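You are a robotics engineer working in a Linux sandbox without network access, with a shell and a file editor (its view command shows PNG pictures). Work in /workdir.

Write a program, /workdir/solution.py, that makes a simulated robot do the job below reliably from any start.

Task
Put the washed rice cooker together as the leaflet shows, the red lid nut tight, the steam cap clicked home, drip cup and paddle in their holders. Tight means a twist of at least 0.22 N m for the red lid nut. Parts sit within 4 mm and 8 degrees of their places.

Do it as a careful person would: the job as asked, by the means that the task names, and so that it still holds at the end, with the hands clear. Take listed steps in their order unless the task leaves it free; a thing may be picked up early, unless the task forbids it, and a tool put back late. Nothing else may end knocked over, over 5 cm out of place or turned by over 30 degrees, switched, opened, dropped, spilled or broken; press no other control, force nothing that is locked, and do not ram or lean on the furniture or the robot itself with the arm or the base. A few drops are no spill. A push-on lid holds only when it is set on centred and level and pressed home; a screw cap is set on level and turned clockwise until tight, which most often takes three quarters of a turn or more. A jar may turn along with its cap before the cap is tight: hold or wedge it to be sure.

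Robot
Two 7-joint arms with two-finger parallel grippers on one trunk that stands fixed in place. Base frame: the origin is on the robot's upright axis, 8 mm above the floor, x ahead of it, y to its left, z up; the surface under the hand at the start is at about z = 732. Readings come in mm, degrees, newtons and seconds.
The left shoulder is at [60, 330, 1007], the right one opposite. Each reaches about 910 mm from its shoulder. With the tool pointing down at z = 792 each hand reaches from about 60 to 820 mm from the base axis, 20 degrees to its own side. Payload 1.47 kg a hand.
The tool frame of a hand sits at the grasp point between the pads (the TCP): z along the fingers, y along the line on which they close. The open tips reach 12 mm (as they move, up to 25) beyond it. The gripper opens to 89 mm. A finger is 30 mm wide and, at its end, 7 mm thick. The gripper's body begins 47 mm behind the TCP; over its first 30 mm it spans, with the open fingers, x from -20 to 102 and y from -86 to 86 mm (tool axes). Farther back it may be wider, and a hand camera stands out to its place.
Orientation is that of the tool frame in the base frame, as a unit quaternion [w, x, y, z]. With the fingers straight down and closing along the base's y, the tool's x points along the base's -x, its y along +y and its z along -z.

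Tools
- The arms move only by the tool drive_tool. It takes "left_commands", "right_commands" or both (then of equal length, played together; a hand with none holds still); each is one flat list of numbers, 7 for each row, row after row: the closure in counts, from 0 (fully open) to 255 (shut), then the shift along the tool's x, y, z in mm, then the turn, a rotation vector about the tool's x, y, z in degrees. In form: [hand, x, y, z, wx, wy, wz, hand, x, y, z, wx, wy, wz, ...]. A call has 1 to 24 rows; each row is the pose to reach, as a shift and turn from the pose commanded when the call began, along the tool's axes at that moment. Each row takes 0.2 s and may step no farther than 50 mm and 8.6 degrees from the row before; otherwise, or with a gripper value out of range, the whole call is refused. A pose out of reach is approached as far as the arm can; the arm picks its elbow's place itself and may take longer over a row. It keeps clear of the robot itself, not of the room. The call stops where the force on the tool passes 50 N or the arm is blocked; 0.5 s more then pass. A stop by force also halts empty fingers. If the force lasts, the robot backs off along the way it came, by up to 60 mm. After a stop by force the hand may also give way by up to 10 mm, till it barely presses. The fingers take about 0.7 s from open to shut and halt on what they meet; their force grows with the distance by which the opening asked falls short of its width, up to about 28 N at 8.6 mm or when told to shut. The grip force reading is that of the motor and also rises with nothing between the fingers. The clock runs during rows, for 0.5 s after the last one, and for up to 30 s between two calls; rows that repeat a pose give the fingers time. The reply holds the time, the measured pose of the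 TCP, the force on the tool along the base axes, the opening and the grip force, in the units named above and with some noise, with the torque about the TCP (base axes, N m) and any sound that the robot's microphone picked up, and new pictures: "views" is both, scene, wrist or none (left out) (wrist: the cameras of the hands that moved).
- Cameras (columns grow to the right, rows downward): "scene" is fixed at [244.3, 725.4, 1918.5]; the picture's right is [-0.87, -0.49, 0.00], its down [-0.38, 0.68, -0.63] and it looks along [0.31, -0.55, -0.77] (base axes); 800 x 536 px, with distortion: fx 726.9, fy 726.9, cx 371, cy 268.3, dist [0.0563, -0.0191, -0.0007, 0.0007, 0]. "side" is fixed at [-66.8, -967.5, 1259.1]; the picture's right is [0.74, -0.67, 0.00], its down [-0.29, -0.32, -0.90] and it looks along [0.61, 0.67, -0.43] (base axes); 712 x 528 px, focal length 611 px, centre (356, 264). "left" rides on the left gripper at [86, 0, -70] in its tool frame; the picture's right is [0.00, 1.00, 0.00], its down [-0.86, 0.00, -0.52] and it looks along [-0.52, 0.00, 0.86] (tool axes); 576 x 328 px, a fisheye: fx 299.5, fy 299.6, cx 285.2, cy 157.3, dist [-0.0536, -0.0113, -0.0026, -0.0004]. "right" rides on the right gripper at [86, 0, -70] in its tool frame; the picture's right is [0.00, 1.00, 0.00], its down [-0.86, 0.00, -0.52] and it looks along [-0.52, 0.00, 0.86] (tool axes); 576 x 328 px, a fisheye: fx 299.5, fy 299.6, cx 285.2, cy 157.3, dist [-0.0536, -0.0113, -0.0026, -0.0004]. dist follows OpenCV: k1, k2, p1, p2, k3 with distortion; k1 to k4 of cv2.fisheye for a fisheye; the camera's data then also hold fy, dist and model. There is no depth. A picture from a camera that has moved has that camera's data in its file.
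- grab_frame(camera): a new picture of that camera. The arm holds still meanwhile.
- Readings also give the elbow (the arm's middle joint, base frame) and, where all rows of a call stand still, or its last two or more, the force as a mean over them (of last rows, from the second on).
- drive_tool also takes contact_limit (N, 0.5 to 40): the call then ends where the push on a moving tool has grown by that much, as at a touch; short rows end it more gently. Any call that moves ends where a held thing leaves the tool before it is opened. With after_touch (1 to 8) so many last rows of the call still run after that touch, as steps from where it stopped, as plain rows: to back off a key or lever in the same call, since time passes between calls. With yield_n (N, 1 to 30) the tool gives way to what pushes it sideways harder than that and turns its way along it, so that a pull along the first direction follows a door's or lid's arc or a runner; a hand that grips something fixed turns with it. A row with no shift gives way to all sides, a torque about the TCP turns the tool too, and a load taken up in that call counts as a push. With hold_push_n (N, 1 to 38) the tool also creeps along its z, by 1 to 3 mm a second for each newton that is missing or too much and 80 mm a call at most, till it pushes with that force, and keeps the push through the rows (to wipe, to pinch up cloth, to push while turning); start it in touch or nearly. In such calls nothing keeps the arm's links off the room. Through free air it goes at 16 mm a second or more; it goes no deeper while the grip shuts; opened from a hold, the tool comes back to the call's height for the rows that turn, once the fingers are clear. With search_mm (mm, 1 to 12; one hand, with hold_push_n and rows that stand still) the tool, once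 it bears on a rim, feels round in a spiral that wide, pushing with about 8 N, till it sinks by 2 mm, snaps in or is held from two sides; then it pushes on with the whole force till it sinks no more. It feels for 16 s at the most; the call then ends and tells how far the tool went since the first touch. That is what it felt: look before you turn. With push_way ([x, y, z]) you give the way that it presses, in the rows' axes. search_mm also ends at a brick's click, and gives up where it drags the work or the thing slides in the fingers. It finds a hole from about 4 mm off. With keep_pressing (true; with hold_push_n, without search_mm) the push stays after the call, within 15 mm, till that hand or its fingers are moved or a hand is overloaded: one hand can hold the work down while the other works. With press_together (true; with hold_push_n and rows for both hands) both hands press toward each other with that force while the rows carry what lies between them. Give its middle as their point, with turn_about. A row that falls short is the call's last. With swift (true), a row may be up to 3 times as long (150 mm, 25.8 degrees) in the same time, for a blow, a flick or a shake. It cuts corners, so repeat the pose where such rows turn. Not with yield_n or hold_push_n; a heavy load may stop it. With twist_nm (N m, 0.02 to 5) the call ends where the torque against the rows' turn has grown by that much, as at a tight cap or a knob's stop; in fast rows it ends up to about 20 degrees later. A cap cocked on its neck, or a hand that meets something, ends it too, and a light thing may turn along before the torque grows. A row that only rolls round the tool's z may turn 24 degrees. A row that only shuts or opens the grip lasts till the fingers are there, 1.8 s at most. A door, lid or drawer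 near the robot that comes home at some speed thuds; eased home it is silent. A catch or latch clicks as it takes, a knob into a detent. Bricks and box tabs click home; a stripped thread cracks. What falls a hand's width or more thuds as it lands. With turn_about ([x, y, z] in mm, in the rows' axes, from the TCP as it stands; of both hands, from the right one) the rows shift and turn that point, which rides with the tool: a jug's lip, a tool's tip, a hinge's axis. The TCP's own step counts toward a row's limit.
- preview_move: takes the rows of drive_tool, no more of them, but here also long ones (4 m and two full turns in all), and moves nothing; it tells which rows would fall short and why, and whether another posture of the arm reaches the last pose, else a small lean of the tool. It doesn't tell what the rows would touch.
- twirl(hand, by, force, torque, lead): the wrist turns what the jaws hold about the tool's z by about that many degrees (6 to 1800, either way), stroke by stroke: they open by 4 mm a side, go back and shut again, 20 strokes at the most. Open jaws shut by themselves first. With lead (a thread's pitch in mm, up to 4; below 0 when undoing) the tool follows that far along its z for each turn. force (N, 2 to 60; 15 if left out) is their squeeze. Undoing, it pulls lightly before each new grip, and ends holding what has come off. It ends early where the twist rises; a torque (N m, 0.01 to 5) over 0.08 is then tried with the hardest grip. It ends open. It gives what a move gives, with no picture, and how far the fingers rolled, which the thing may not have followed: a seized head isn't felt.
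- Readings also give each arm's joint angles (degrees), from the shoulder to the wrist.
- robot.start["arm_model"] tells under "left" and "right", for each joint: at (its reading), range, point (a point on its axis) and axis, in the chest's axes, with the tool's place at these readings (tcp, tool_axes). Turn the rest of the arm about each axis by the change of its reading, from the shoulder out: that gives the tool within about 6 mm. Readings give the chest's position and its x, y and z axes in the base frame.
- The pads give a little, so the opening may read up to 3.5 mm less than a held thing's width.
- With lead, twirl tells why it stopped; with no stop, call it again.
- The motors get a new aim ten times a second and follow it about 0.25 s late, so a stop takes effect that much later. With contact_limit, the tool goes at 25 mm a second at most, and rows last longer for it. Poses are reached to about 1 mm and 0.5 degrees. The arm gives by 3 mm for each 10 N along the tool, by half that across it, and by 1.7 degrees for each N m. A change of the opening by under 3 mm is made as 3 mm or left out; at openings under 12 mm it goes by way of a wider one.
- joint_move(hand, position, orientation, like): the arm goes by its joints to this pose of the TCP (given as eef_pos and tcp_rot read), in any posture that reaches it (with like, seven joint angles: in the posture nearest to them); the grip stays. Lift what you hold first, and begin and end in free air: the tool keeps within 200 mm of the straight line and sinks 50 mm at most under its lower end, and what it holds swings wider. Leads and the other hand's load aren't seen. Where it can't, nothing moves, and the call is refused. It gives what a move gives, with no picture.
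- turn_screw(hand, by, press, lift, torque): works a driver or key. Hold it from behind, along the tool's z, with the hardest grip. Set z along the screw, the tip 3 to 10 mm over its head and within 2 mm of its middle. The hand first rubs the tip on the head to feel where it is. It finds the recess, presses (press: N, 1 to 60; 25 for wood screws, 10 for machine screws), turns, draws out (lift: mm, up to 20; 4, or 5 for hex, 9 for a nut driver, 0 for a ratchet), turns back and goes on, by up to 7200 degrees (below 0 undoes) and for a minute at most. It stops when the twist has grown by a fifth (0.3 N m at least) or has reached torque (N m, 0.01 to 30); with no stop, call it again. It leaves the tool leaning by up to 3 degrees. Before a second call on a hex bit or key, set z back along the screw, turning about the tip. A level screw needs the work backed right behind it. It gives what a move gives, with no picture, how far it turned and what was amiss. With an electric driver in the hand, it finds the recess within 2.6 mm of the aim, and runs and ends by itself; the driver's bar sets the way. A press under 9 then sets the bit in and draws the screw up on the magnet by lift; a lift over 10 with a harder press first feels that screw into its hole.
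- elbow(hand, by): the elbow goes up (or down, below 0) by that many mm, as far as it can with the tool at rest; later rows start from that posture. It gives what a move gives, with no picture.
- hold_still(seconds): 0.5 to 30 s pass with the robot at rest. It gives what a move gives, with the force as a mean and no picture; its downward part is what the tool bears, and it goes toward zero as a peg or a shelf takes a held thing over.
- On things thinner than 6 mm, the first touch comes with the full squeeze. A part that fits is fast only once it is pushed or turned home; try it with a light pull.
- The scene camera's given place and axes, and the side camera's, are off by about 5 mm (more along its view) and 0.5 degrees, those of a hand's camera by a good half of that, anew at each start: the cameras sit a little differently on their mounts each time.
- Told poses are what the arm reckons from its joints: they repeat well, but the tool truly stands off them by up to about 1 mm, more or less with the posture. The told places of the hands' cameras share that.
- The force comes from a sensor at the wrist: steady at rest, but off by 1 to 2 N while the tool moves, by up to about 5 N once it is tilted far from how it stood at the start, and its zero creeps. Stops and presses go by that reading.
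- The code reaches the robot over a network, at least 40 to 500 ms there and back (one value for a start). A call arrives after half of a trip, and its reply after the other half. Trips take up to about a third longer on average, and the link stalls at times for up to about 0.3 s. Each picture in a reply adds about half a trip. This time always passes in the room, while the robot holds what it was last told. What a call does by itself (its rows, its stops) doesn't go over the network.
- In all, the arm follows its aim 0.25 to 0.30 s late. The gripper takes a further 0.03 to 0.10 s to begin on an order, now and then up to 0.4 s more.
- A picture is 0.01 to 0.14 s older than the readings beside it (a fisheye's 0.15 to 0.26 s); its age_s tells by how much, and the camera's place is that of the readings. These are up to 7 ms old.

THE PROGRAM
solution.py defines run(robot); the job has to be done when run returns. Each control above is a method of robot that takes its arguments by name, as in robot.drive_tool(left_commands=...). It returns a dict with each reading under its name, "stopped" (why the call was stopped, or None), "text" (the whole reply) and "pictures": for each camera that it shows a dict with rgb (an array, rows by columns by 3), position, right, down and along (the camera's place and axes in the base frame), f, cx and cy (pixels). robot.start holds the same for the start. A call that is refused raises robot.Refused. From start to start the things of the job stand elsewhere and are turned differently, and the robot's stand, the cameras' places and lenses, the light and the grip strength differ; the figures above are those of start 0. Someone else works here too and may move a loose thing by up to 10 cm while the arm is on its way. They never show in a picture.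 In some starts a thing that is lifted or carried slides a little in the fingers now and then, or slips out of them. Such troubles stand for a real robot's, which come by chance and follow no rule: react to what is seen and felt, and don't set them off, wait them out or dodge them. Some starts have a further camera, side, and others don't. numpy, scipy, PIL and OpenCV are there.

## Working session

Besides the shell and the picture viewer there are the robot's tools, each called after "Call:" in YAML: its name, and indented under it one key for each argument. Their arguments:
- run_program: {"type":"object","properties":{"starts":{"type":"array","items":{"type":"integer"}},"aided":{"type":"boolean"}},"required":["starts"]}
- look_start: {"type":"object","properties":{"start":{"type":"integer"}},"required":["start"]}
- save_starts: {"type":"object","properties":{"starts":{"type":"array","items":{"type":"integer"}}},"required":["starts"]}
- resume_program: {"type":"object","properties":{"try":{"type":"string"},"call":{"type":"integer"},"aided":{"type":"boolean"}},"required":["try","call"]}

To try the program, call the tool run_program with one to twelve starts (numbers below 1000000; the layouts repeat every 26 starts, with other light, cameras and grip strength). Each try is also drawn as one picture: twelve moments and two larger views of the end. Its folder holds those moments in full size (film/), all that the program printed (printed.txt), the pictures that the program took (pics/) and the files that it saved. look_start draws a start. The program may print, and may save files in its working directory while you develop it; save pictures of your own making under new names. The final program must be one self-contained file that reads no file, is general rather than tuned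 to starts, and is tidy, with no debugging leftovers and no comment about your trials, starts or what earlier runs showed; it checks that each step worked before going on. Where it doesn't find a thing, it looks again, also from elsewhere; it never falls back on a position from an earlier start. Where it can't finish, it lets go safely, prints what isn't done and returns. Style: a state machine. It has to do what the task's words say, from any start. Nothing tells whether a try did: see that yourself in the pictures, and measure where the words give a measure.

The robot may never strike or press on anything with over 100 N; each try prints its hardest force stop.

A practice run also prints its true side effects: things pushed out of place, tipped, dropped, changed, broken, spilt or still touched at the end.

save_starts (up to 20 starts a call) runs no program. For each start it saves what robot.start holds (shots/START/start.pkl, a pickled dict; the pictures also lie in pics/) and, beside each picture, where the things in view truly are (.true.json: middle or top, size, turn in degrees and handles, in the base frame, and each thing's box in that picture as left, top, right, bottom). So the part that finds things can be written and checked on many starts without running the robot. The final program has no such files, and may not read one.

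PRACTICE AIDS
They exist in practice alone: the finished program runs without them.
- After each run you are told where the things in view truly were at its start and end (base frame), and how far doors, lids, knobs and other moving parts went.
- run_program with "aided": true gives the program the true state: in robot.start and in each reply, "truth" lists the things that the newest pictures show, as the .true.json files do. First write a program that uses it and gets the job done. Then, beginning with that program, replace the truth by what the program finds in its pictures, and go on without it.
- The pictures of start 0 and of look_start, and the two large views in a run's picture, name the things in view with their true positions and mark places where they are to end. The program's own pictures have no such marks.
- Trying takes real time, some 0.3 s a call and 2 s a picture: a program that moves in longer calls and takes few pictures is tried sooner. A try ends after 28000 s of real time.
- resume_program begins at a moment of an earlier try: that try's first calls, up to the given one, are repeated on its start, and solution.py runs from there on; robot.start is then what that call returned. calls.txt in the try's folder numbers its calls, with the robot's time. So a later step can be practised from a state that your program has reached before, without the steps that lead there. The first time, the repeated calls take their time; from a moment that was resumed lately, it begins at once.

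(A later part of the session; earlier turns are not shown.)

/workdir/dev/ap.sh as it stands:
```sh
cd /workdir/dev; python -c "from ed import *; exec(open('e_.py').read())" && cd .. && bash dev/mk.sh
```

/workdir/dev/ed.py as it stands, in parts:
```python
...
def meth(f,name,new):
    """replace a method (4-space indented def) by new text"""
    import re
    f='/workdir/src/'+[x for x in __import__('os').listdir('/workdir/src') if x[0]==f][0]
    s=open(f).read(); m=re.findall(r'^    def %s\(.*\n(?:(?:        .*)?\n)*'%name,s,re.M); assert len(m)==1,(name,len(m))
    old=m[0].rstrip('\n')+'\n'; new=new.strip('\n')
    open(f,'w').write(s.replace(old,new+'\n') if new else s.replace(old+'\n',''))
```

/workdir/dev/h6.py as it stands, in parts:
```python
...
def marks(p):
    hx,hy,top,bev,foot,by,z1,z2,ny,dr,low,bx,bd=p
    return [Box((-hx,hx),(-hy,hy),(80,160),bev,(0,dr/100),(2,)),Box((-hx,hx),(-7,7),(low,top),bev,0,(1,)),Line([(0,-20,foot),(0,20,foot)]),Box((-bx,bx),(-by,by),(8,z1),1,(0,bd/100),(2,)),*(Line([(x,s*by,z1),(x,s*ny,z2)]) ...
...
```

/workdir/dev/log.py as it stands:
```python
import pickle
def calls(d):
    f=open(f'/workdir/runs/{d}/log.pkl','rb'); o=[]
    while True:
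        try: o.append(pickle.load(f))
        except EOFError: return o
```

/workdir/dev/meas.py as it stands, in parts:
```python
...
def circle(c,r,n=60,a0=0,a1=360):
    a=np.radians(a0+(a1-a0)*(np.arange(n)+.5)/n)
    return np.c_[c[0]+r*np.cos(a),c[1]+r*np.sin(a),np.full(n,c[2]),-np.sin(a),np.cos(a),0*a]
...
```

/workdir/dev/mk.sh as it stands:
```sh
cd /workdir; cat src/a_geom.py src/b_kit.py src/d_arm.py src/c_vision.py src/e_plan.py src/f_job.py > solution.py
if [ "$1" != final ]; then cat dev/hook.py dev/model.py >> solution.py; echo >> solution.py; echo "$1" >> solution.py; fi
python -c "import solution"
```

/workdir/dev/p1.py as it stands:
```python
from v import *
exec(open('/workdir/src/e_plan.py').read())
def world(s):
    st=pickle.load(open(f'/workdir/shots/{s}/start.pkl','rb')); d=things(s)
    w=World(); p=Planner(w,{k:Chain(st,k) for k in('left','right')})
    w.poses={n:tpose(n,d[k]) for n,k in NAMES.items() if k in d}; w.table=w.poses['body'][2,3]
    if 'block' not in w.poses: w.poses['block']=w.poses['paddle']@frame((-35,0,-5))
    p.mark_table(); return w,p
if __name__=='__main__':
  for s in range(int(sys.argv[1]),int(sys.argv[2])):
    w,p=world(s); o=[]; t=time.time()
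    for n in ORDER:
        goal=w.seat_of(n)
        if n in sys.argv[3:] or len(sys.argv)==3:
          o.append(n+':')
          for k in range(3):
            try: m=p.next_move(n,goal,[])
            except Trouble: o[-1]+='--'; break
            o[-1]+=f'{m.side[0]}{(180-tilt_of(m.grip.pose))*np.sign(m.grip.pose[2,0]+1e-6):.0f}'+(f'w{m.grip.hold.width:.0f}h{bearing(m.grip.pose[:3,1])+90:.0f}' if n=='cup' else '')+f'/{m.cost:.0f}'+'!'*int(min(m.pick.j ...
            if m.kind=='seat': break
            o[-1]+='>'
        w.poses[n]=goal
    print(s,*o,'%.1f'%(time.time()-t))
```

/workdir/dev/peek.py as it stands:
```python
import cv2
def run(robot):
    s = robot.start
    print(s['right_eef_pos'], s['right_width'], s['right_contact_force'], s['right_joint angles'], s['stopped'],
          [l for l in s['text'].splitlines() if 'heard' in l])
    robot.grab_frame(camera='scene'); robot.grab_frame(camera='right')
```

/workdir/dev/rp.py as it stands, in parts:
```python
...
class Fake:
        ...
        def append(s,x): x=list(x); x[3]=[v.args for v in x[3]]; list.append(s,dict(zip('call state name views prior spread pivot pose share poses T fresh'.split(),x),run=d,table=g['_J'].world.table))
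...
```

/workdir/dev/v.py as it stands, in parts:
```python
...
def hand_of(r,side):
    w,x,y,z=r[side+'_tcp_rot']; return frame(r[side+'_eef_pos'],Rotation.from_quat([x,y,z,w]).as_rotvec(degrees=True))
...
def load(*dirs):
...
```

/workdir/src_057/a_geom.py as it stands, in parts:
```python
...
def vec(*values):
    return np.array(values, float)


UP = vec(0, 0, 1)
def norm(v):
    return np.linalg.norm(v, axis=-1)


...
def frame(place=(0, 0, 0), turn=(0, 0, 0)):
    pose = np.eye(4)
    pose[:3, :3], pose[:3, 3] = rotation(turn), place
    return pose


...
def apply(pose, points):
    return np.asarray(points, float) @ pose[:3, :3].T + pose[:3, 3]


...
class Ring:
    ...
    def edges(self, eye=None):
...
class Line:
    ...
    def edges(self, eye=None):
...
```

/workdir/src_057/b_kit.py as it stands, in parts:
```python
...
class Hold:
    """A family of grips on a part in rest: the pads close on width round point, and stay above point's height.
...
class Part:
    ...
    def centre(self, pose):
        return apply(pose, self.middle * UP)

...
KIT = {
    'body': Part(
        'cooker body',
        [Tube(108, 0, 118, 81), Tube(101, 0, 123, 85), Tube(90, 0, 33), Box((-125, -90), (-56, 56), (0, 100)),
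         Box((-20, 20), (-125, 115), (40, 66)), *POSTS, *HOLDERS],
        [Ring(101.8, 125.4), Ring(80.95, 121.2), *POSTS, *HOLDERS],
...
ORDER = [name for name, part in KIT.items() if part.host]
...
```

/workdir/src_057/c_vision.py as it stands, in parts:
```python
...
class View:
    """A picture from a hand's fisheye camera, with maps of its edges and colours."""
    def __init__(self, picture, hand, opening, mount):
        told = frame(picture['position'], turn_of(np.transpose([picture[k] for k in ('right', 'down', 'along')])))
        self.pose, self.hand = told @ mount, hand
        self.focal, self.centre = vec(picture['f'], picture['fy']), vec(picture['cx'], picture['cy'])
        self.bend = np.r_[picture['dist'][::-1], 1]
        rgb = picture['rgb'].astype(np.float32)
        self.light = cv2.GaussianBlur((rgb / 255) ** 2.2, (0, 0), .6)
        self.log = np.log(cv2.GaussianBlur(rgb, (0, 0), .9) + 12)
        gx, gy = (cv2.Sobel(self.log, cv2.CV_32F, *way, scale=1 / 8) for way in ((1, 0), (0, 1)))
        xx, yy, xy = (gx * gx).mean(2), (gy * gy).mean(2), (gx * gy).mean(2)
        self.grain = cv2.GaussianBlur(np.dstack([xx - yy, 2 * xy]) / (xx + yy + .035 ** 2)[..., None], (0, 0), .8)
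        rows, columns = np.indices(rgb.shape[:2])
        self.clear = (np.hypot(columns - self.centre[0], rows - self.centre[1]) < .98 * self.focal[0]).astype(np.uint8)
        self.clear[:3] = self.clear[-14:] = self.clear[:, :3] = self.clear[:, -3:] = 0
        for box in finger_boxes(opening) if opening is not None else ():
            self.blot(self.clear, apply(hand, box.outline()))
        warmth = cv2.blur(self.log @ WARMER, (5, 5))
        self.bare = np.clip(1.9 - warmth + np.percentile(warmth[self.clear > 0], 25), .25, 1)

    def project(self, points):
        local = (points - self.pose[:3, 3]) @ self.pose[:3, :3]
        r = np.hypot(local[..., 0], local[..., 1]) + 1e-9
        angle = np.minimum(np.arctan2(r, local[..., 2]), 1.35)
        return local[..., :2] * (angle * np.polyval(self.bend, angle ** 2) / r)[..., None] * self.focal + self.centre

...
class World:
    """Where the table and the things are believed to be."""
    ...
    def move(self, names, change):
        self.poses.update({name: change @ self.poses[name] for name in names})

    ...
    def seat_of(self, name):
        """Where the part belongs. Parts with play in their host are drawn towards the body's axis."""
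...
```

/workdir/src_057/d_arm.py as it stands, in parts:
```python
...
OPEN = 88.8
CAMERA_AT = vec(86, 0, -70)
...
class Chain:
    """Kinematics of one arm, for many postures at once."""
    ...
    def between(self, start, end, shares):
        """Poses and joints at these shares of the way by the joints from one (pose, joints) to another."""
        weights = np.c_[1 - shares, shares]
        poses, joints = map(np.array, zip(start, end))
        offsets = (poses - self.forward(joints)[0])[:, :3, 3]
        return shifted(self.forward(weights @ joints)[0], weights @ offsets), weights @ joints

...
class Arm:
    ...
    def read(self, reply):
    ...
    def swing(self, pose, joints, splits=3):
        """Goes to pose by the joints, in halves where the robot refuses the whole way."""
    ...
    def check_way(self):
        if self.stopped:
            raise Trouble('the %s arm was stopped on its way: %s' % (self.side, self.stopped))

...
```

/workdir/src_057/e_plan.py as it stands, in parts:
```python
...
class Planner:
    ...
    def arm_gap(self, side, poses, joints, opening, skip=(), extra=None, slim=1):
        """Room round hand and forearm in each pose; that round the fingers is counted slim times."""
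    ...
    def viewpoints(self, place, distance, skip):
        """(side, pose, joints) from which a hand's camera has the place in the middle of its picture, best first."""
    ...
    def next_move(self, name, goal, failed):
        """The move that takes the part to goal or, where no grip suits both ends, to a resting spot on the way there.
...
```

Call:
resume_program:
  try: "057_start160"
  call: 568
  aided: true

```text
start 160: the program ran to its end; ended at 943 s after 2 calls; force stops 0; side effects: rc cup is still touched; picture: runs/059_start160/film.png
truly, at the start (base frame, mm): rice cooker body middle [669.0, -234.0, 822.0], turned -102.0 degrees; inner pot middle [872.0, 48.0, 803.0], turned -102.0 degrees; steaming insert middle [557.0, 38.0, 778.0], turned -105.0 degrees; grey sealing gasket middle [515.0, -482.0, 754.0], turned -94.0 degrees; steel pressure plate middle [766.0, -507.0, 774.0], turned -100.0 degrees; cream lid shell middle [558.0, -703.0, 767.0], turned -104.0 degrees; pressure weight middle [691.0, 68.0, 760.0], turned -85.0 degrees; red float pin middle [623.0, 279.0, 767.0], turned -108.0 degrees; drip cup middle [700.0, -688.0, 771.0], turned -78.0 degrees; rice paddle middle [686.0, 233.0, 835.0], turned -108.0 degrees; red lid nut middle [529.0, 174.0, 759.0], turned -109.0 degrees; black steam cap middle [614.0, 235.0, 770.0], turned -108.0 degrees
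truly, at the end (base frame, mm): rice cooker body middle [669.0, -234.0, 822.0], turned -102.0 degrees; inner pot middle [678.0, -238.0, 838.0], turned -102.0 degrees; grey sealing gasket middle [678.0, -239.0, 877.0], turned -49.0 degrees; steel pressure plate middle [686.0, -240.0, 905.0], turned -103.0 degrees; cream lid shell middle [677.0, -238.0, 907.0], turned -103.0 degrees; pressure weight middle [728.0, -250.0, 928.0], turned -112.0 degrees; red float pin middle [701.0, -190.0, 906.0], turned -133.0 degrees; drip cup middle [741.0, -396.0, 984.0], turned -1.0 degrees; rice paddle middle [650.0, -369.0, 860.0], turned -12.0 degrees; red lid nut middle [677.0, -238.0, 923.0], turned 95.0 degrees; black steam cap middle [677.0, -291.0, 912.0], turned -92.0 degrees; leaflet middle [1045.0, -425.0, 879.0], turned -101.0 degrees
[749.3, -396.5, 1022.8] 49.6 [-0.1, 0.0, 0.0] [-12.4, 44.2, 14.5, 47.0, -9.9, 81.8, -1.3] None []
```

Call:
resume_program:
  try: "057_start160"
  call: 569
  aided: true

```text
start 160: the program ran to its end; ended at 947 s after 2 calls; force stops 0; side effects: rc cup is still touched; picture: runs/060_start160/film.png
truly, at the start (base frame, mm): rice cooker body middle [669.0, -234.0, 822.0], turned -102.0 degrees; inner pot middle [872.0, 48.0, 803.0], turned -102.0 degrees; steaming insert middle [557.0, 38.0, 778.0], turned -105.0 degrees; grey sealing gasket middle [515.0, -482.0, 754.0], turned -94.0 degrees; steel pressure plate middle [766.0, -507.0, 774.0], turned -100.0 degrees; cream lid shell middle [558.0, -703.0, 767.0], turned -104.0 degrees; pressure weight middle [691.0, 68.0, 760.0], turned -85.0 degrees; red float pin middle [623.0, 279.0, 767.0], turned -108.0 degrees; drip cup middle [700.0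, -688.0, 771.0], turned -78.0 degrees; rice paddle middle [686.0, 233.0, 835.0], turned -108.0 degrees; red lid nut middle [529.0, 174.0, 759.0], turned -109.0 degrees; black steam cap middle [614.0, 235.0, 770.0], turned -108.0 degrees
truly, at the end (base frame, mm): rice cooker body middle [669.0, -234.0, 822.0], turned -102.0 degrees; inner pot middle [678.0, -238.0, 838.0], turned -102.0 degrees; grey sealing gasket middle [678.0, -239.0, 877.0], turned -49.0 degrees; steel pressure plate middle [686.0, -240.0, 905.0], turned -103.0 degrees; cream lid shell middle [677.0, -238.0, 907.0], turned -103.0 degrees; pressure weight middle [728.0, -250.0, 928.0], turned -112.0 degrees; red float pin middle [701.0, -190.0, 906.0], turned -133.0 degrees; drip cup middle [704.0, -113.0, 1015.0], turned 78.0 degrees; rice paddle middle [650.0, -369.0, 860.0], turned -12.0 degrees; red lid nut middle [677.0, -238.0, 923.0], turned 95.0 degrees; black steam cap middle [677.0, -291.0, 912.0], turned -92.0 degrees
[704.7, -109.1, 1054.7] 49.6 [-0.2, -0.3, 0.4] [-0.5, 46.7, 36.0, 43.0, -13.1, 87.1, -54.6] None []
```

```bash
cd /workdir; bash dev/mk.sh final; ls runs/059_start160/pics runs/060_start160/pics | grep png
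```

```text
625_scene.png
626_right.png
627_scene.png
628_right.png
```

```bash
cd /workdir; cp dev/peek.py solution.py
```

```text
(no output)
```

Call:
resume_program:
  try: "057_start160"
  call: 570
  aided: true

```text
start 160: the program ran to its end; ended at 953 s after 2 calls; force stops 0; side effects: rc cup is still touched; picture: runs/061_start160/film.png
truly, at the start (base frame, mm): rice cooker body middle [669.0, -234.0, 822.0], turned -102.0 degrees; inner pot middle [872.0, 48.0, 803.0], turned -102.0 degrees; steaming insert middle [557.0, 38.0, 778.0], turned -105.0 degrees; grey sealing gasket middle [515.0, -482.0, 754.0], turned -94.0 degrees; steel pressure plate middle [766.0, -507.0, 774.0], turned -100.0 degrees; cream lid shell middle [558.0, -703.0, 767.0], turned -104.0 degrees; pressure weight middle [691.0, 68.0, 760.0], turned -85.0 degrees; red float pin middle [623.0, 279.0, 767.0], turned -108.0 degrees; drip cup middle [700.0, -688.0, 771.0], turned -78.0 degrees; rice paddle middle [686.0, 233.0, 835.0], turned -108.0 degrees; red lid nut middle [529.0, 174.0, 759.0], turned -109.0 degrees; black steam cap middle [614.0, 235.0, 770.0], turned -108.0 degrees
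truly, at the end (base frame, mm): rice cooker body middle [669.0, -234.0, 822.0], turned -102.0 degrees; inner pot middle [678.0, -238.0, 838.0], turned -102.0 degrees; grey sealing gasket middle [678.0, -239.0, 877.0], turned -49.0 degrees; steel pressure plate middle [686.0, -240.0, 905.0], turned -103.0 degrees; cream lid shell middle [677.0, -238.0, 907.0], turned -103.0 degrees; pressure weight middle [728.0, -250.0, 928.0], turned -112.0 degrees; drip cup middle [703.0, -113.0, 875.0], turned 78.0 degrees; rice paddle middle [650.0, -369.0, 860.0], turned -12.0 degrees; red lid nut middle [677.0, -238.0, 923.0], turned 95.0 degrees; black steam cap middle [677.0, -291.0, 912.0], turned -92.0 degrees; draining block middle [654.0, 243.0, 768.0], turned -108.0 degrees
[704.1, -109.2, 914.1] 49.6 [0.3, -0.3, 0.4] [-7.7, 44.9, 35.4, 71.5, -12.4, 62.3, -55.6] None []
```

```bash
cd /workdir; bash dev/mk.sh final; python - <<'E'
import cv2,glob,numpy as np
a,b=[cv2.imread(glob.glob('/workdir/runs/061_start160/pics/*_%s.png'%c)[0]) for c in('scene','right')]
h,w=a.shape[:2]; a=a[:int(.65*h),int(.3*w):int(.85*w)]; a=cv2.resize(a,None,fx=400/a.shape[0],fy=400/a.shape[0]); b=cv2.resize(b,(702,400))
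cv2.imwrite('/workdir/dev/a.png',np.hstack([a,b]))
E
```

```text
(no output)
```

View /workdir/dev/a.png

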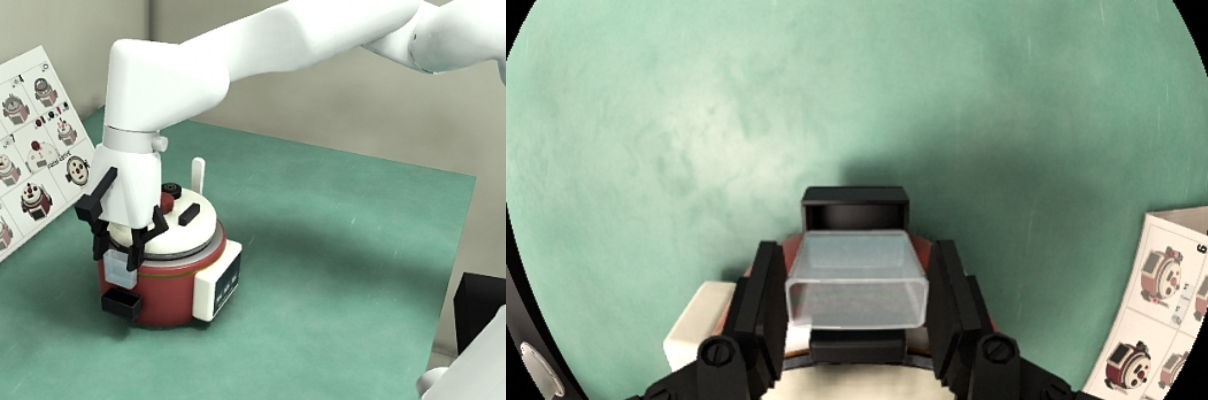

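```bash
cd /workdir; cp dev/peek.py solution.py; sed -n 566,574p runs/057_start160/calls.txt
```

```text
566 934.4 s drive_tool
567 937.5 s drive_tool
568 942.1 s drive_tool
569 946.7 s drive_tool
570 951.9 s drive_tool
571 953.4 s drive_tool
572 957.1 s drive_tool
573 961.1 s drive_tool
574 963.0 s drive_tool
```

Call:
resume_program:
  try: "057_start160"
  call: 573
  aided: false

```text
start 160: the program ran to its end; ended at 961 s after 2 calls; force stops 0; side effects: rc cup is still touched; picture: runs/062_start160/film.png
truly, at the start (base frame, mm): rice cooker body middle [669.0, -234.0, 822.0], turned -102.0 degrees; inner pot middle [872.0, 48.0, 803.0], turned -102.0 degrees; steaming insert middle [557.0, 38.0, 778.0], turned -105.0 degrees; grey sealing gasket middle [515.0, -482.0, 754.0], turned -94.0 degrees; steel pressure plate middle [766.0, -507.0, 774.0], turned -100.0 degrees; cream lid shell middle [558.0, -703.0, 767.0], turned -104.0 degrees; pressure weight middle [691.0, 68.0, 760.0], turned -85.0 degrees; red float pin middle [623.0, 279.0, 767.0], turned -108.0 degrees; drip cup middle [700.0, -688.0, 771.0], turned -78.0 degrees; rice paddle middle [686.0, 233.0, 835.0], turned -108.0 degrees; red lid nut middle [529.0, 174.0, 759.0], turned -109.0 degrees; black steam cap middle [614.0, 235.0, 770.0], turned -108.0 degrees
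truly, at the end (base frame, mm): rice cooker body middle [669.0, -234.0, 822.0], turned -102.0 degrees; inner pot middle [678.0, -238.0, 838.0], turned -102.0 degrees; grey sealing gasket middle [678.0, -239.0, 877.0], turned -49.0 degrees; steel pressure plate middle [686.0, -240.0, 905.0], turned -103.0 degrees; cream lid shell middle [677.0, -238.0, 907.0], turned -103.0 degrees; pressure weight middle [728.0, -250.0, 928.0], turned -112.0 degrees; drip cup middle [680.0, 1.0, 771.0], turned 30.0 degrees; rice paddle middle [650.0, -369.0, 860.0], turned -12.0 degrees; red lid nut middle [677.0, -238.0, 923.0], turned 95.0 degrees; black steam cap middle [677.0, -291.0, 912.0], turned -92.0 degrees; draining block middle [654.0, 243.0, 768.0], turned -108.0 degrees
[683.9, 2.5, 810.3] 49.6 [0.0, -0.7, 1.0] [15.7, 47.8, 16.6, 79.8, -17.1, 39.6, 7.1] stopped in row 10 (right hand): the force on the tool changed by as much as was asked; the commanded pose now lies on the row's line, as far along as the tool got []
```

```bash
cd /workdir; bash dev/mk.sh final
```

```text
(no output)
```

```bash
cd /workdir/dev; cat > when2.py <<'E'
from v import *
import json
d='/workdir/runs/057_start160/pics/'
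w=World(); w.table=747.3; T=[]
B=[frame((x,y,w.table),(0,0,t+90))@frame((8.5,-2.5,0)) for x,y,t in((669,-234,-102),(670,-214,-104))]
for n in (603,606):
    f=d+'%d_right.png'%n; p=json.load(open(f[:-3]+'json')); im=cv2.imread(f); p['rgb']=im[...,::-1].copy(); v=View(p,frame(),None,frame()); print(n,p['position'],p['along'])
    for b,c in zip(B,((255,0,0),(255,0,255))):
        w.poses={'body':b}
        for m in ORDER[:9]: w.poses[m]=w.seat_of(m)
        for m in('lid','nut','cap','weight'):
            for q in v.project(apply(w.poses[m],KIT[m].marks[0].edges()[:,:3])): cv2.circle(im,tuple(q.round().astype(int).tolist()),1,c,-1)
    T.append(im[:,:400])
cv2.imwrite('a.png',cv2.resize(np.hstack(T),None,fx=1.4,fy=1.4))
E
timeout 200 python -u when2.py
```

```text
603 [563.5, -442.3, 1106.1] [0.2997, 0.2689, -0.9154]
606 [574.9, -280.3, 1105.9] [0.2657, -0.3051, -0.9145]
```

View /workdir/dev/a.png

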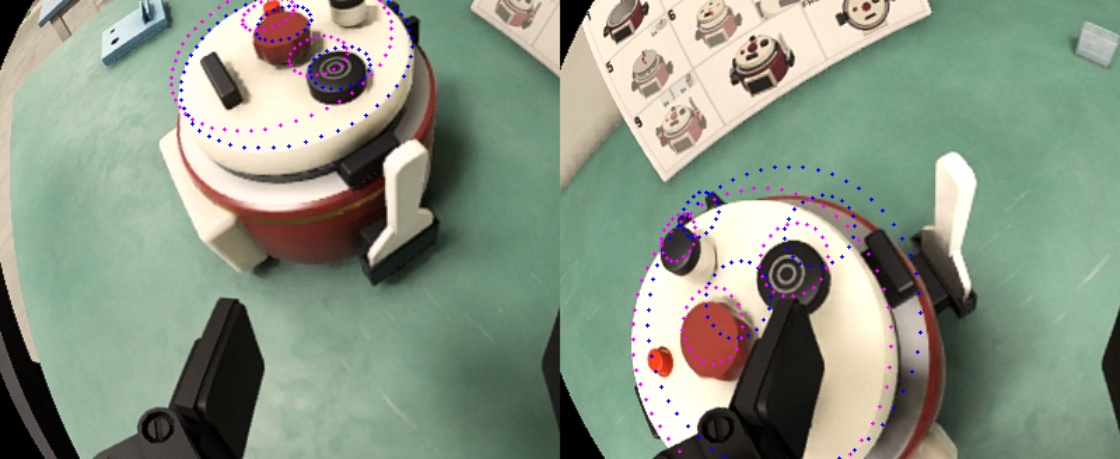

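```bash
cd /workdir/dev; cat > when3.py <<'E'
from v import *
import json
d='/workdir/runs/057_start160/pics/'
w=World(); w.table=747.3
cup=frame((700,-688,w.table),(0,0,12))
for n in (600,603,606):
    f=d+'%d_right.png'%n; p=json.load(open(f[:-3]+'json')); im=cv2.imread(f); p['rgb']=im[...,::-1].copy(); v=View(p,frame(),None,frame())
    print(n,'cup px',v.project(KIT['cup'].centre(cup)),'age',p['age_s'])
    b=frame((669,-234,w.table),(0,0,-12))@frame((8.5,-2.5,0)); w.poses={'body':b}
    for m in ORDER[:10]: w.poses[m]=w.seat_of(m)
if 1:
    P=np.array([apply(w.poses[m],(0,0,h)) for m,h in(('nut',23),('cap',26.3),('pin',29),('weight',25),('paddle',164))])
    Q=(np.array([(711,333),(787,273),(658,361),(679,241),(955,158)])-(560,0))/1.4
    from scipy.optimize import least_squares
    for k in (3,6):
        def res(x):
            x=np.r_[x,[0,0,0]][:6]; M=frame(b[:3,3]+x[:3],x[3:])@frame(-b[:3,3]); return (v.project(apply(M,P))-Q).ravel()
        r=least_squares(res,np.zeros(k)); print(r.x,r.fun)
E
timeout 200 python -u when3.py
```

```text
600 cup px [498.53 102.94] age 0.189
603 cup px [490.35 297.43] age 0.201
606 cup px [384.88  31.65] age 0.184
[-11.05  17.64  12.15] [  1.41   1.86   6.12 -10.76  -1.57   4.2   -4.77  -0.12  -3.19   5.48]
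[-47.41   1.55  20.95  -6.58  11.14  -6.58] [-5.37  2.95  2.98 -6.44  2.49  1.34  0.73 -0.01 -0.73  2.53]
```

```bash
cd /workdir/dev; cat > t_.py <<'E'
from p1 import *
w,p=world(160%26); w.table=747.3
w.poses={'body':frame((669,-234,w.table),(0,0,-12))@frame((8.5,-2.5,0))}
for m in ORDER[:10]: w.poses[m]=w.seat_of(m)
V=p.viewpoints(apply(w.poses['paddle'],70*UP),280,['paddle'])[:3]
for s,h,j in V: print(s,apply(h,CAMERA_AT).round(),h[:3,3].round(),j.round())
ch=p.chains['right']
for a,b in((0,1),(1,2)):
    P,J=ch.between(V[a][1:],V[b][1:],np.linspace(0,1,11))
    print(np.c_[P[:,:3,3],p.arm_gap('right',P,J,OPEN)].round().astype(int).tolist())
E
timeout 200 python -u t_.py; cd ..; grep -h -A12 "== inspect \['paddle'\]" runs/051_start134/printed.txt | tr -s ' ' | cut -c1-120 | head -6; cat runs/05[01]_*/printed.txt | grep -c REFUSED;  cat runs/05[01]_*/printed.txt | grep REFUSED | sed 's/[0-9]\+/N/g' | sort | uniq -c
```

```text
right [ 694. -368. 1125.] [ 641. -365. 1028.] [ -3.   4.   0. 109.   0.  44.  -0.]
right [ 565. -441. 1105.] [ 571. -436.  994.] [ -28.   -1.   -0.  127.   69.   55. -113.]
right [ 574. -280. 1105.] [ 580. -286.  994.] [ 21.  -1.   0. 127. -69.  56. 113.]
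[[641, -365, 1028, 82], [628, -374, 1015, 71], [617, -382, 1005, 67], [606, -388, 996, 65], [597, -393, 990, 69], [589, -398, 986, 73], [583, -403, 984, 75], [578, -409, 984, 79], [575, -416, 985, 86], [572, -425, 989, 95], [571, -436, 994, 95]]
[[571, -436, 994, 95], [552, -399, 967, 73], [532, -375, 944, 79], [514, -362, 926, 60], [502, -357, 915, 46], [498, -356, 911, 42], [502, -356, 915, 46], [515, -353, 926, 54], [534, -341, 944, 39], [557, -320, 967, 32], [580, -286, 994, 48]]
== inspect ['paddle'] call 553 t 1116 cpu 79
 .554 r J [-20 30 -8 85 56 89 61] [ 644.4 -395.1 995.6] F [-1.2 0.1 0.7] T-0.08 w 33.9 
 .555 r J [ -4 5 0 109 0 45 0] [ 642. -368.8 1027.8] F [-0.1 0.3 0.5] T0.02 w 33.9 
 .556 r [ 0. -0. 0. 0. 0. -0. -0.] [ 642.1 -369. 1028. ] F [-0.1 0.4 0.4] T0.01 w 88.8 
 .559 r J [ -20 0 -9 127 69 55 -113] [ 571.5 -439.2 994.2] F [-0.9 0.2 1.4] T-0.03 w 88.8 
 .562 r J [ -2 -1 22 127 -69 55 113] [ 581.2 -289.5 994.5] F [0.2 0.2 0.8] T-0.02 w 88.8 
4
      4     REFUSED joint_move it found no way there; nothing moved
```

```bash
cd /workdir/dev; cat > jm.py <<'E'
from p1 import *
from log import calls
R=[]
for d in sorted(x.split('/')[-1] for p in sys.argv[1:] for x in glob.glob('/workdir/runs/%s*'%p)):
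    C=[c for c in calls(d) if not isinstance(c[2],str)]; ch={k:Chain(C[0][2],k) for k in('left','right')}; last=C[0][2]
    for k,kw,r in C[1:]:
        if k=='joint_move':
            s=kw['hand']; a,b=[(hand_of(x,s),vec(*x[s+'_joint angles'])) for x in(last,r)]
            P=ch[s].between(a,b,np.linspace(0,1,17))[0][:,:3,3]
            R.append((P[[0,-1],2].min()-P[:,2].min(),norm(P-np.linspace(P[0],P[-1],17)).max(),abs(a[1]-b[1]).max(),norm(np.diff(P,axis=0)).sum(),r['time']-last['time']))
        if 'left_joint angles' in r: last=r
R=np.array(R); np.save('jm.npy',R); print(len(R),'dip>50',(R[:,0]>50).sum(),'dip>25',(R[:,0]>25).sum(),'bow>200',(R[:,1]>200).sum(),'bow>120',(R[:,1]>120).sum())
for lo,hi in((0,40),(40,80),(80,120),(120,160),(160,200),(200,240),(240,400)):
    o=[]
    for name,m in(('direct',(R[:,0]<45)&(R[:,1]<180)),('bowed',(R[:,0]>55)|(R[:,1]>220))):
        x=R[m&(R[:,2]>lo)&(R[:,2]<=hi)]
        if len(x): o.append('%s n%d s/100deg %s'%(name,len(x),np.percentile((x[:,4]-.8)/x[:,2]*100,(5,50,95)).round(2)))
    print(lo,hi,*o)
E
timeout 500 python -u jm.py 050 051
```

```text
1349 dip>50 77 dip>25 105 bow>200 4 bow>120 112
0 40 direct n501 s/100deg [ 2.41  5.45 28.57]
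40 80 direct n381 s/100deg [ 2.08  3.39 39.31]
80 120 direct n252 s/100deg [2.06 2.49 5.15] bowed n3 s/100deg [ 2.32  2.55 11.6 ]
120 160 direct n68 s/100deg [2.02 2.26 8.61] bowed n6 s/100deg [2.02 2.29 2.83]
160 200 direct n51 s/100deg [2.   2.32 2.85] bowed n11 s/100deg [2.   2.29 2.73]
200 240 direct n6 s/100deg [2.09 2.35 6.65] bowed n50 s/100deg [2.01 2.22 2.48]
240 400 bowed n3 s/100deg [2.18 2.21 2.33]
```

```bash
cd /workdir/dev; cat > t_.py <<'E'
from p1 import *
for s in (0,4,9,15,23):
  o=[]
  for d in((3.2,0),(0,3.2),(-3.2,0),(0,-3.2)):
    w,p=world(s)
    for m in ORDER: w.poses[m]=w.seat_of(m)
    for moved in (['lid'],['lid','nut','cap','pin','weight']):
        old=dict(w.poses); w.move(moved,frame((*d,0)))
        try: m=p.next_move('lid',w.seat_of('lid'),[]); o.append('%s%s%d/%.1f'%(m.side[0],m.kind[0],m.grip.opening,m.cost))
        except Trouble: o.append('--')
        w.poses=old
  print(s,*o,flush=True)
E
timeout 280 python -u t_.py; cat > e_.py <<'E'
sub('b',"[Hold((-51, 0, 26), 14, (90, 270), (0, 15, -15, 30))],","[Hold((-51, 0, 26), 14, (90, 270), (0, 15, -15, 30)),\n         Hold((-51, 0, 26), 14, (90, 270), (0, 15, -15), play=8, cost=1)],")
meth('d','swing','''    def swing(self, pose, joints, splits=3):
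        """Goes to pose by the joints; in halves where that way bows too far for the robot to keep to it."""
        way, postures = self.chain.between((self.aim, self.joints), (pose, joints), np.linspace(0, 1, 9))
        places = way[:, :3, 3]
        dip, bow = places[[0, -1], 2].min() - places[:, 2].min(), norm(places - np.linspace(*places[[0, -1]], 9)).max()
        x, y, z, w = Rotation.from_matrix(pose[:3, :3]).as_quat().tolist()
        if not splits or (dip < 30 and bow < 150):
            try:
                self.read(self.robot.joint_move(hand=self.side, position=pose[:3, 3].tolist(),
                                                orientation=[w, x, y, z], like=joints.tolist()))
                self.aim = self.pose if self.stopped else pose
                return self.check_way()
            except self.robot.Refused:
                if not splits:
                    raise
        self.swing(way[4], postures[4], splits - 1)
        self.swing(pose, joints, splits - 1)
''')
E
bash ap.sh; cd /workdir/dev; echo; timeout 280 python -u t_.py; grep -n -A22 "def swing" ../src/d_arm.py | tail -7
```

```text
0 -- rs28/1.7 rs28/1.7 rs28/1.9 rs28/1.7 -- rs28/1.9 rs28/1.7
4 -- rs28/1.6 rs28/1.6 rs28/2.0 rs28/1.6 -- rs28/2.0 rs28/1.6
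9 -- ls28/1.6 ls28/2.0 ls28/1.7 ls28/1.6 -- ls28/1.7 ls28/2.0
15 -- ls28/1.6 ls28/1.7 ls28/1.6 ls28/1.6 -- ls28/1.6 ls28/1.7
23 -- rs28/2.0 rs28/2.2 rs28/2.1 rs28/2.0 -- rs28/2.1 rs28/2.3

0 rs22/2.7 rs28/1.7 rs28/1.7 rs28/1.9 rs28/1.7 rs22/2.7 rs28/1.9 rs28/1.7
4 rs22/2.7 rs28/1.6 rs28/1.6 rs28/2.0 rs28/1.6 rs22/2.7 rs28/2.0 rs28/1.6
9 ls22/2.7 ls28/1.6 ls28/2.0 ls28/1.7 ls28/1.6 ls22/2.7 ls28/1.7 ls28/2.0
15 ls22/2.7 ls28/1.6 ls28/1.7 ls28/1.6 ls28/1.6 ls22/2.7 ls28/1.6 ls28/1.7
23 rs22/3.1 rs28/2.0 rs28/2.2 rs28/2.1 rs28/2.0 rs22/3.1 rs28/2.1 rs28/2.3
196-        self.swing(pose, joints, splits - 1)
197-
198-    def ferry(self, start, end, **options):
199-        """Goes from one (pose, joints) to another, starting and ending softly so that a load is not shaken loose."""
200-        probe, _ = self.chain.between(start, end, np.linspace(0, 1, 11))
201-        steps = inv(probe[:-1]) @ probe[1:]
202-        count = 3 + 10 * max(norm(steps[:, :3, 3]).max() / 20, norm(turn_of(steps)).max() / 4.5)
```

```bash
cd /workdir; cat > dev/e_.py <<'E'
sub('d',"in halves where that way bows too far for the robot to keep to it.","in halves where the robot refuses that way, or it bows too far to be kept to.")
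E
bash dev/ap.sh; bash dev/mk.sh final; awk 'length>120{print FILENAME": "FNR}' solution.py; grep -c "_Rec\|pickle" solution.py; rm -rf src_063; cp -r src src_063; md5sum solution.py
```

```text
0
cb24b5b4e8280317b27943c58143f47b  solution.py
```

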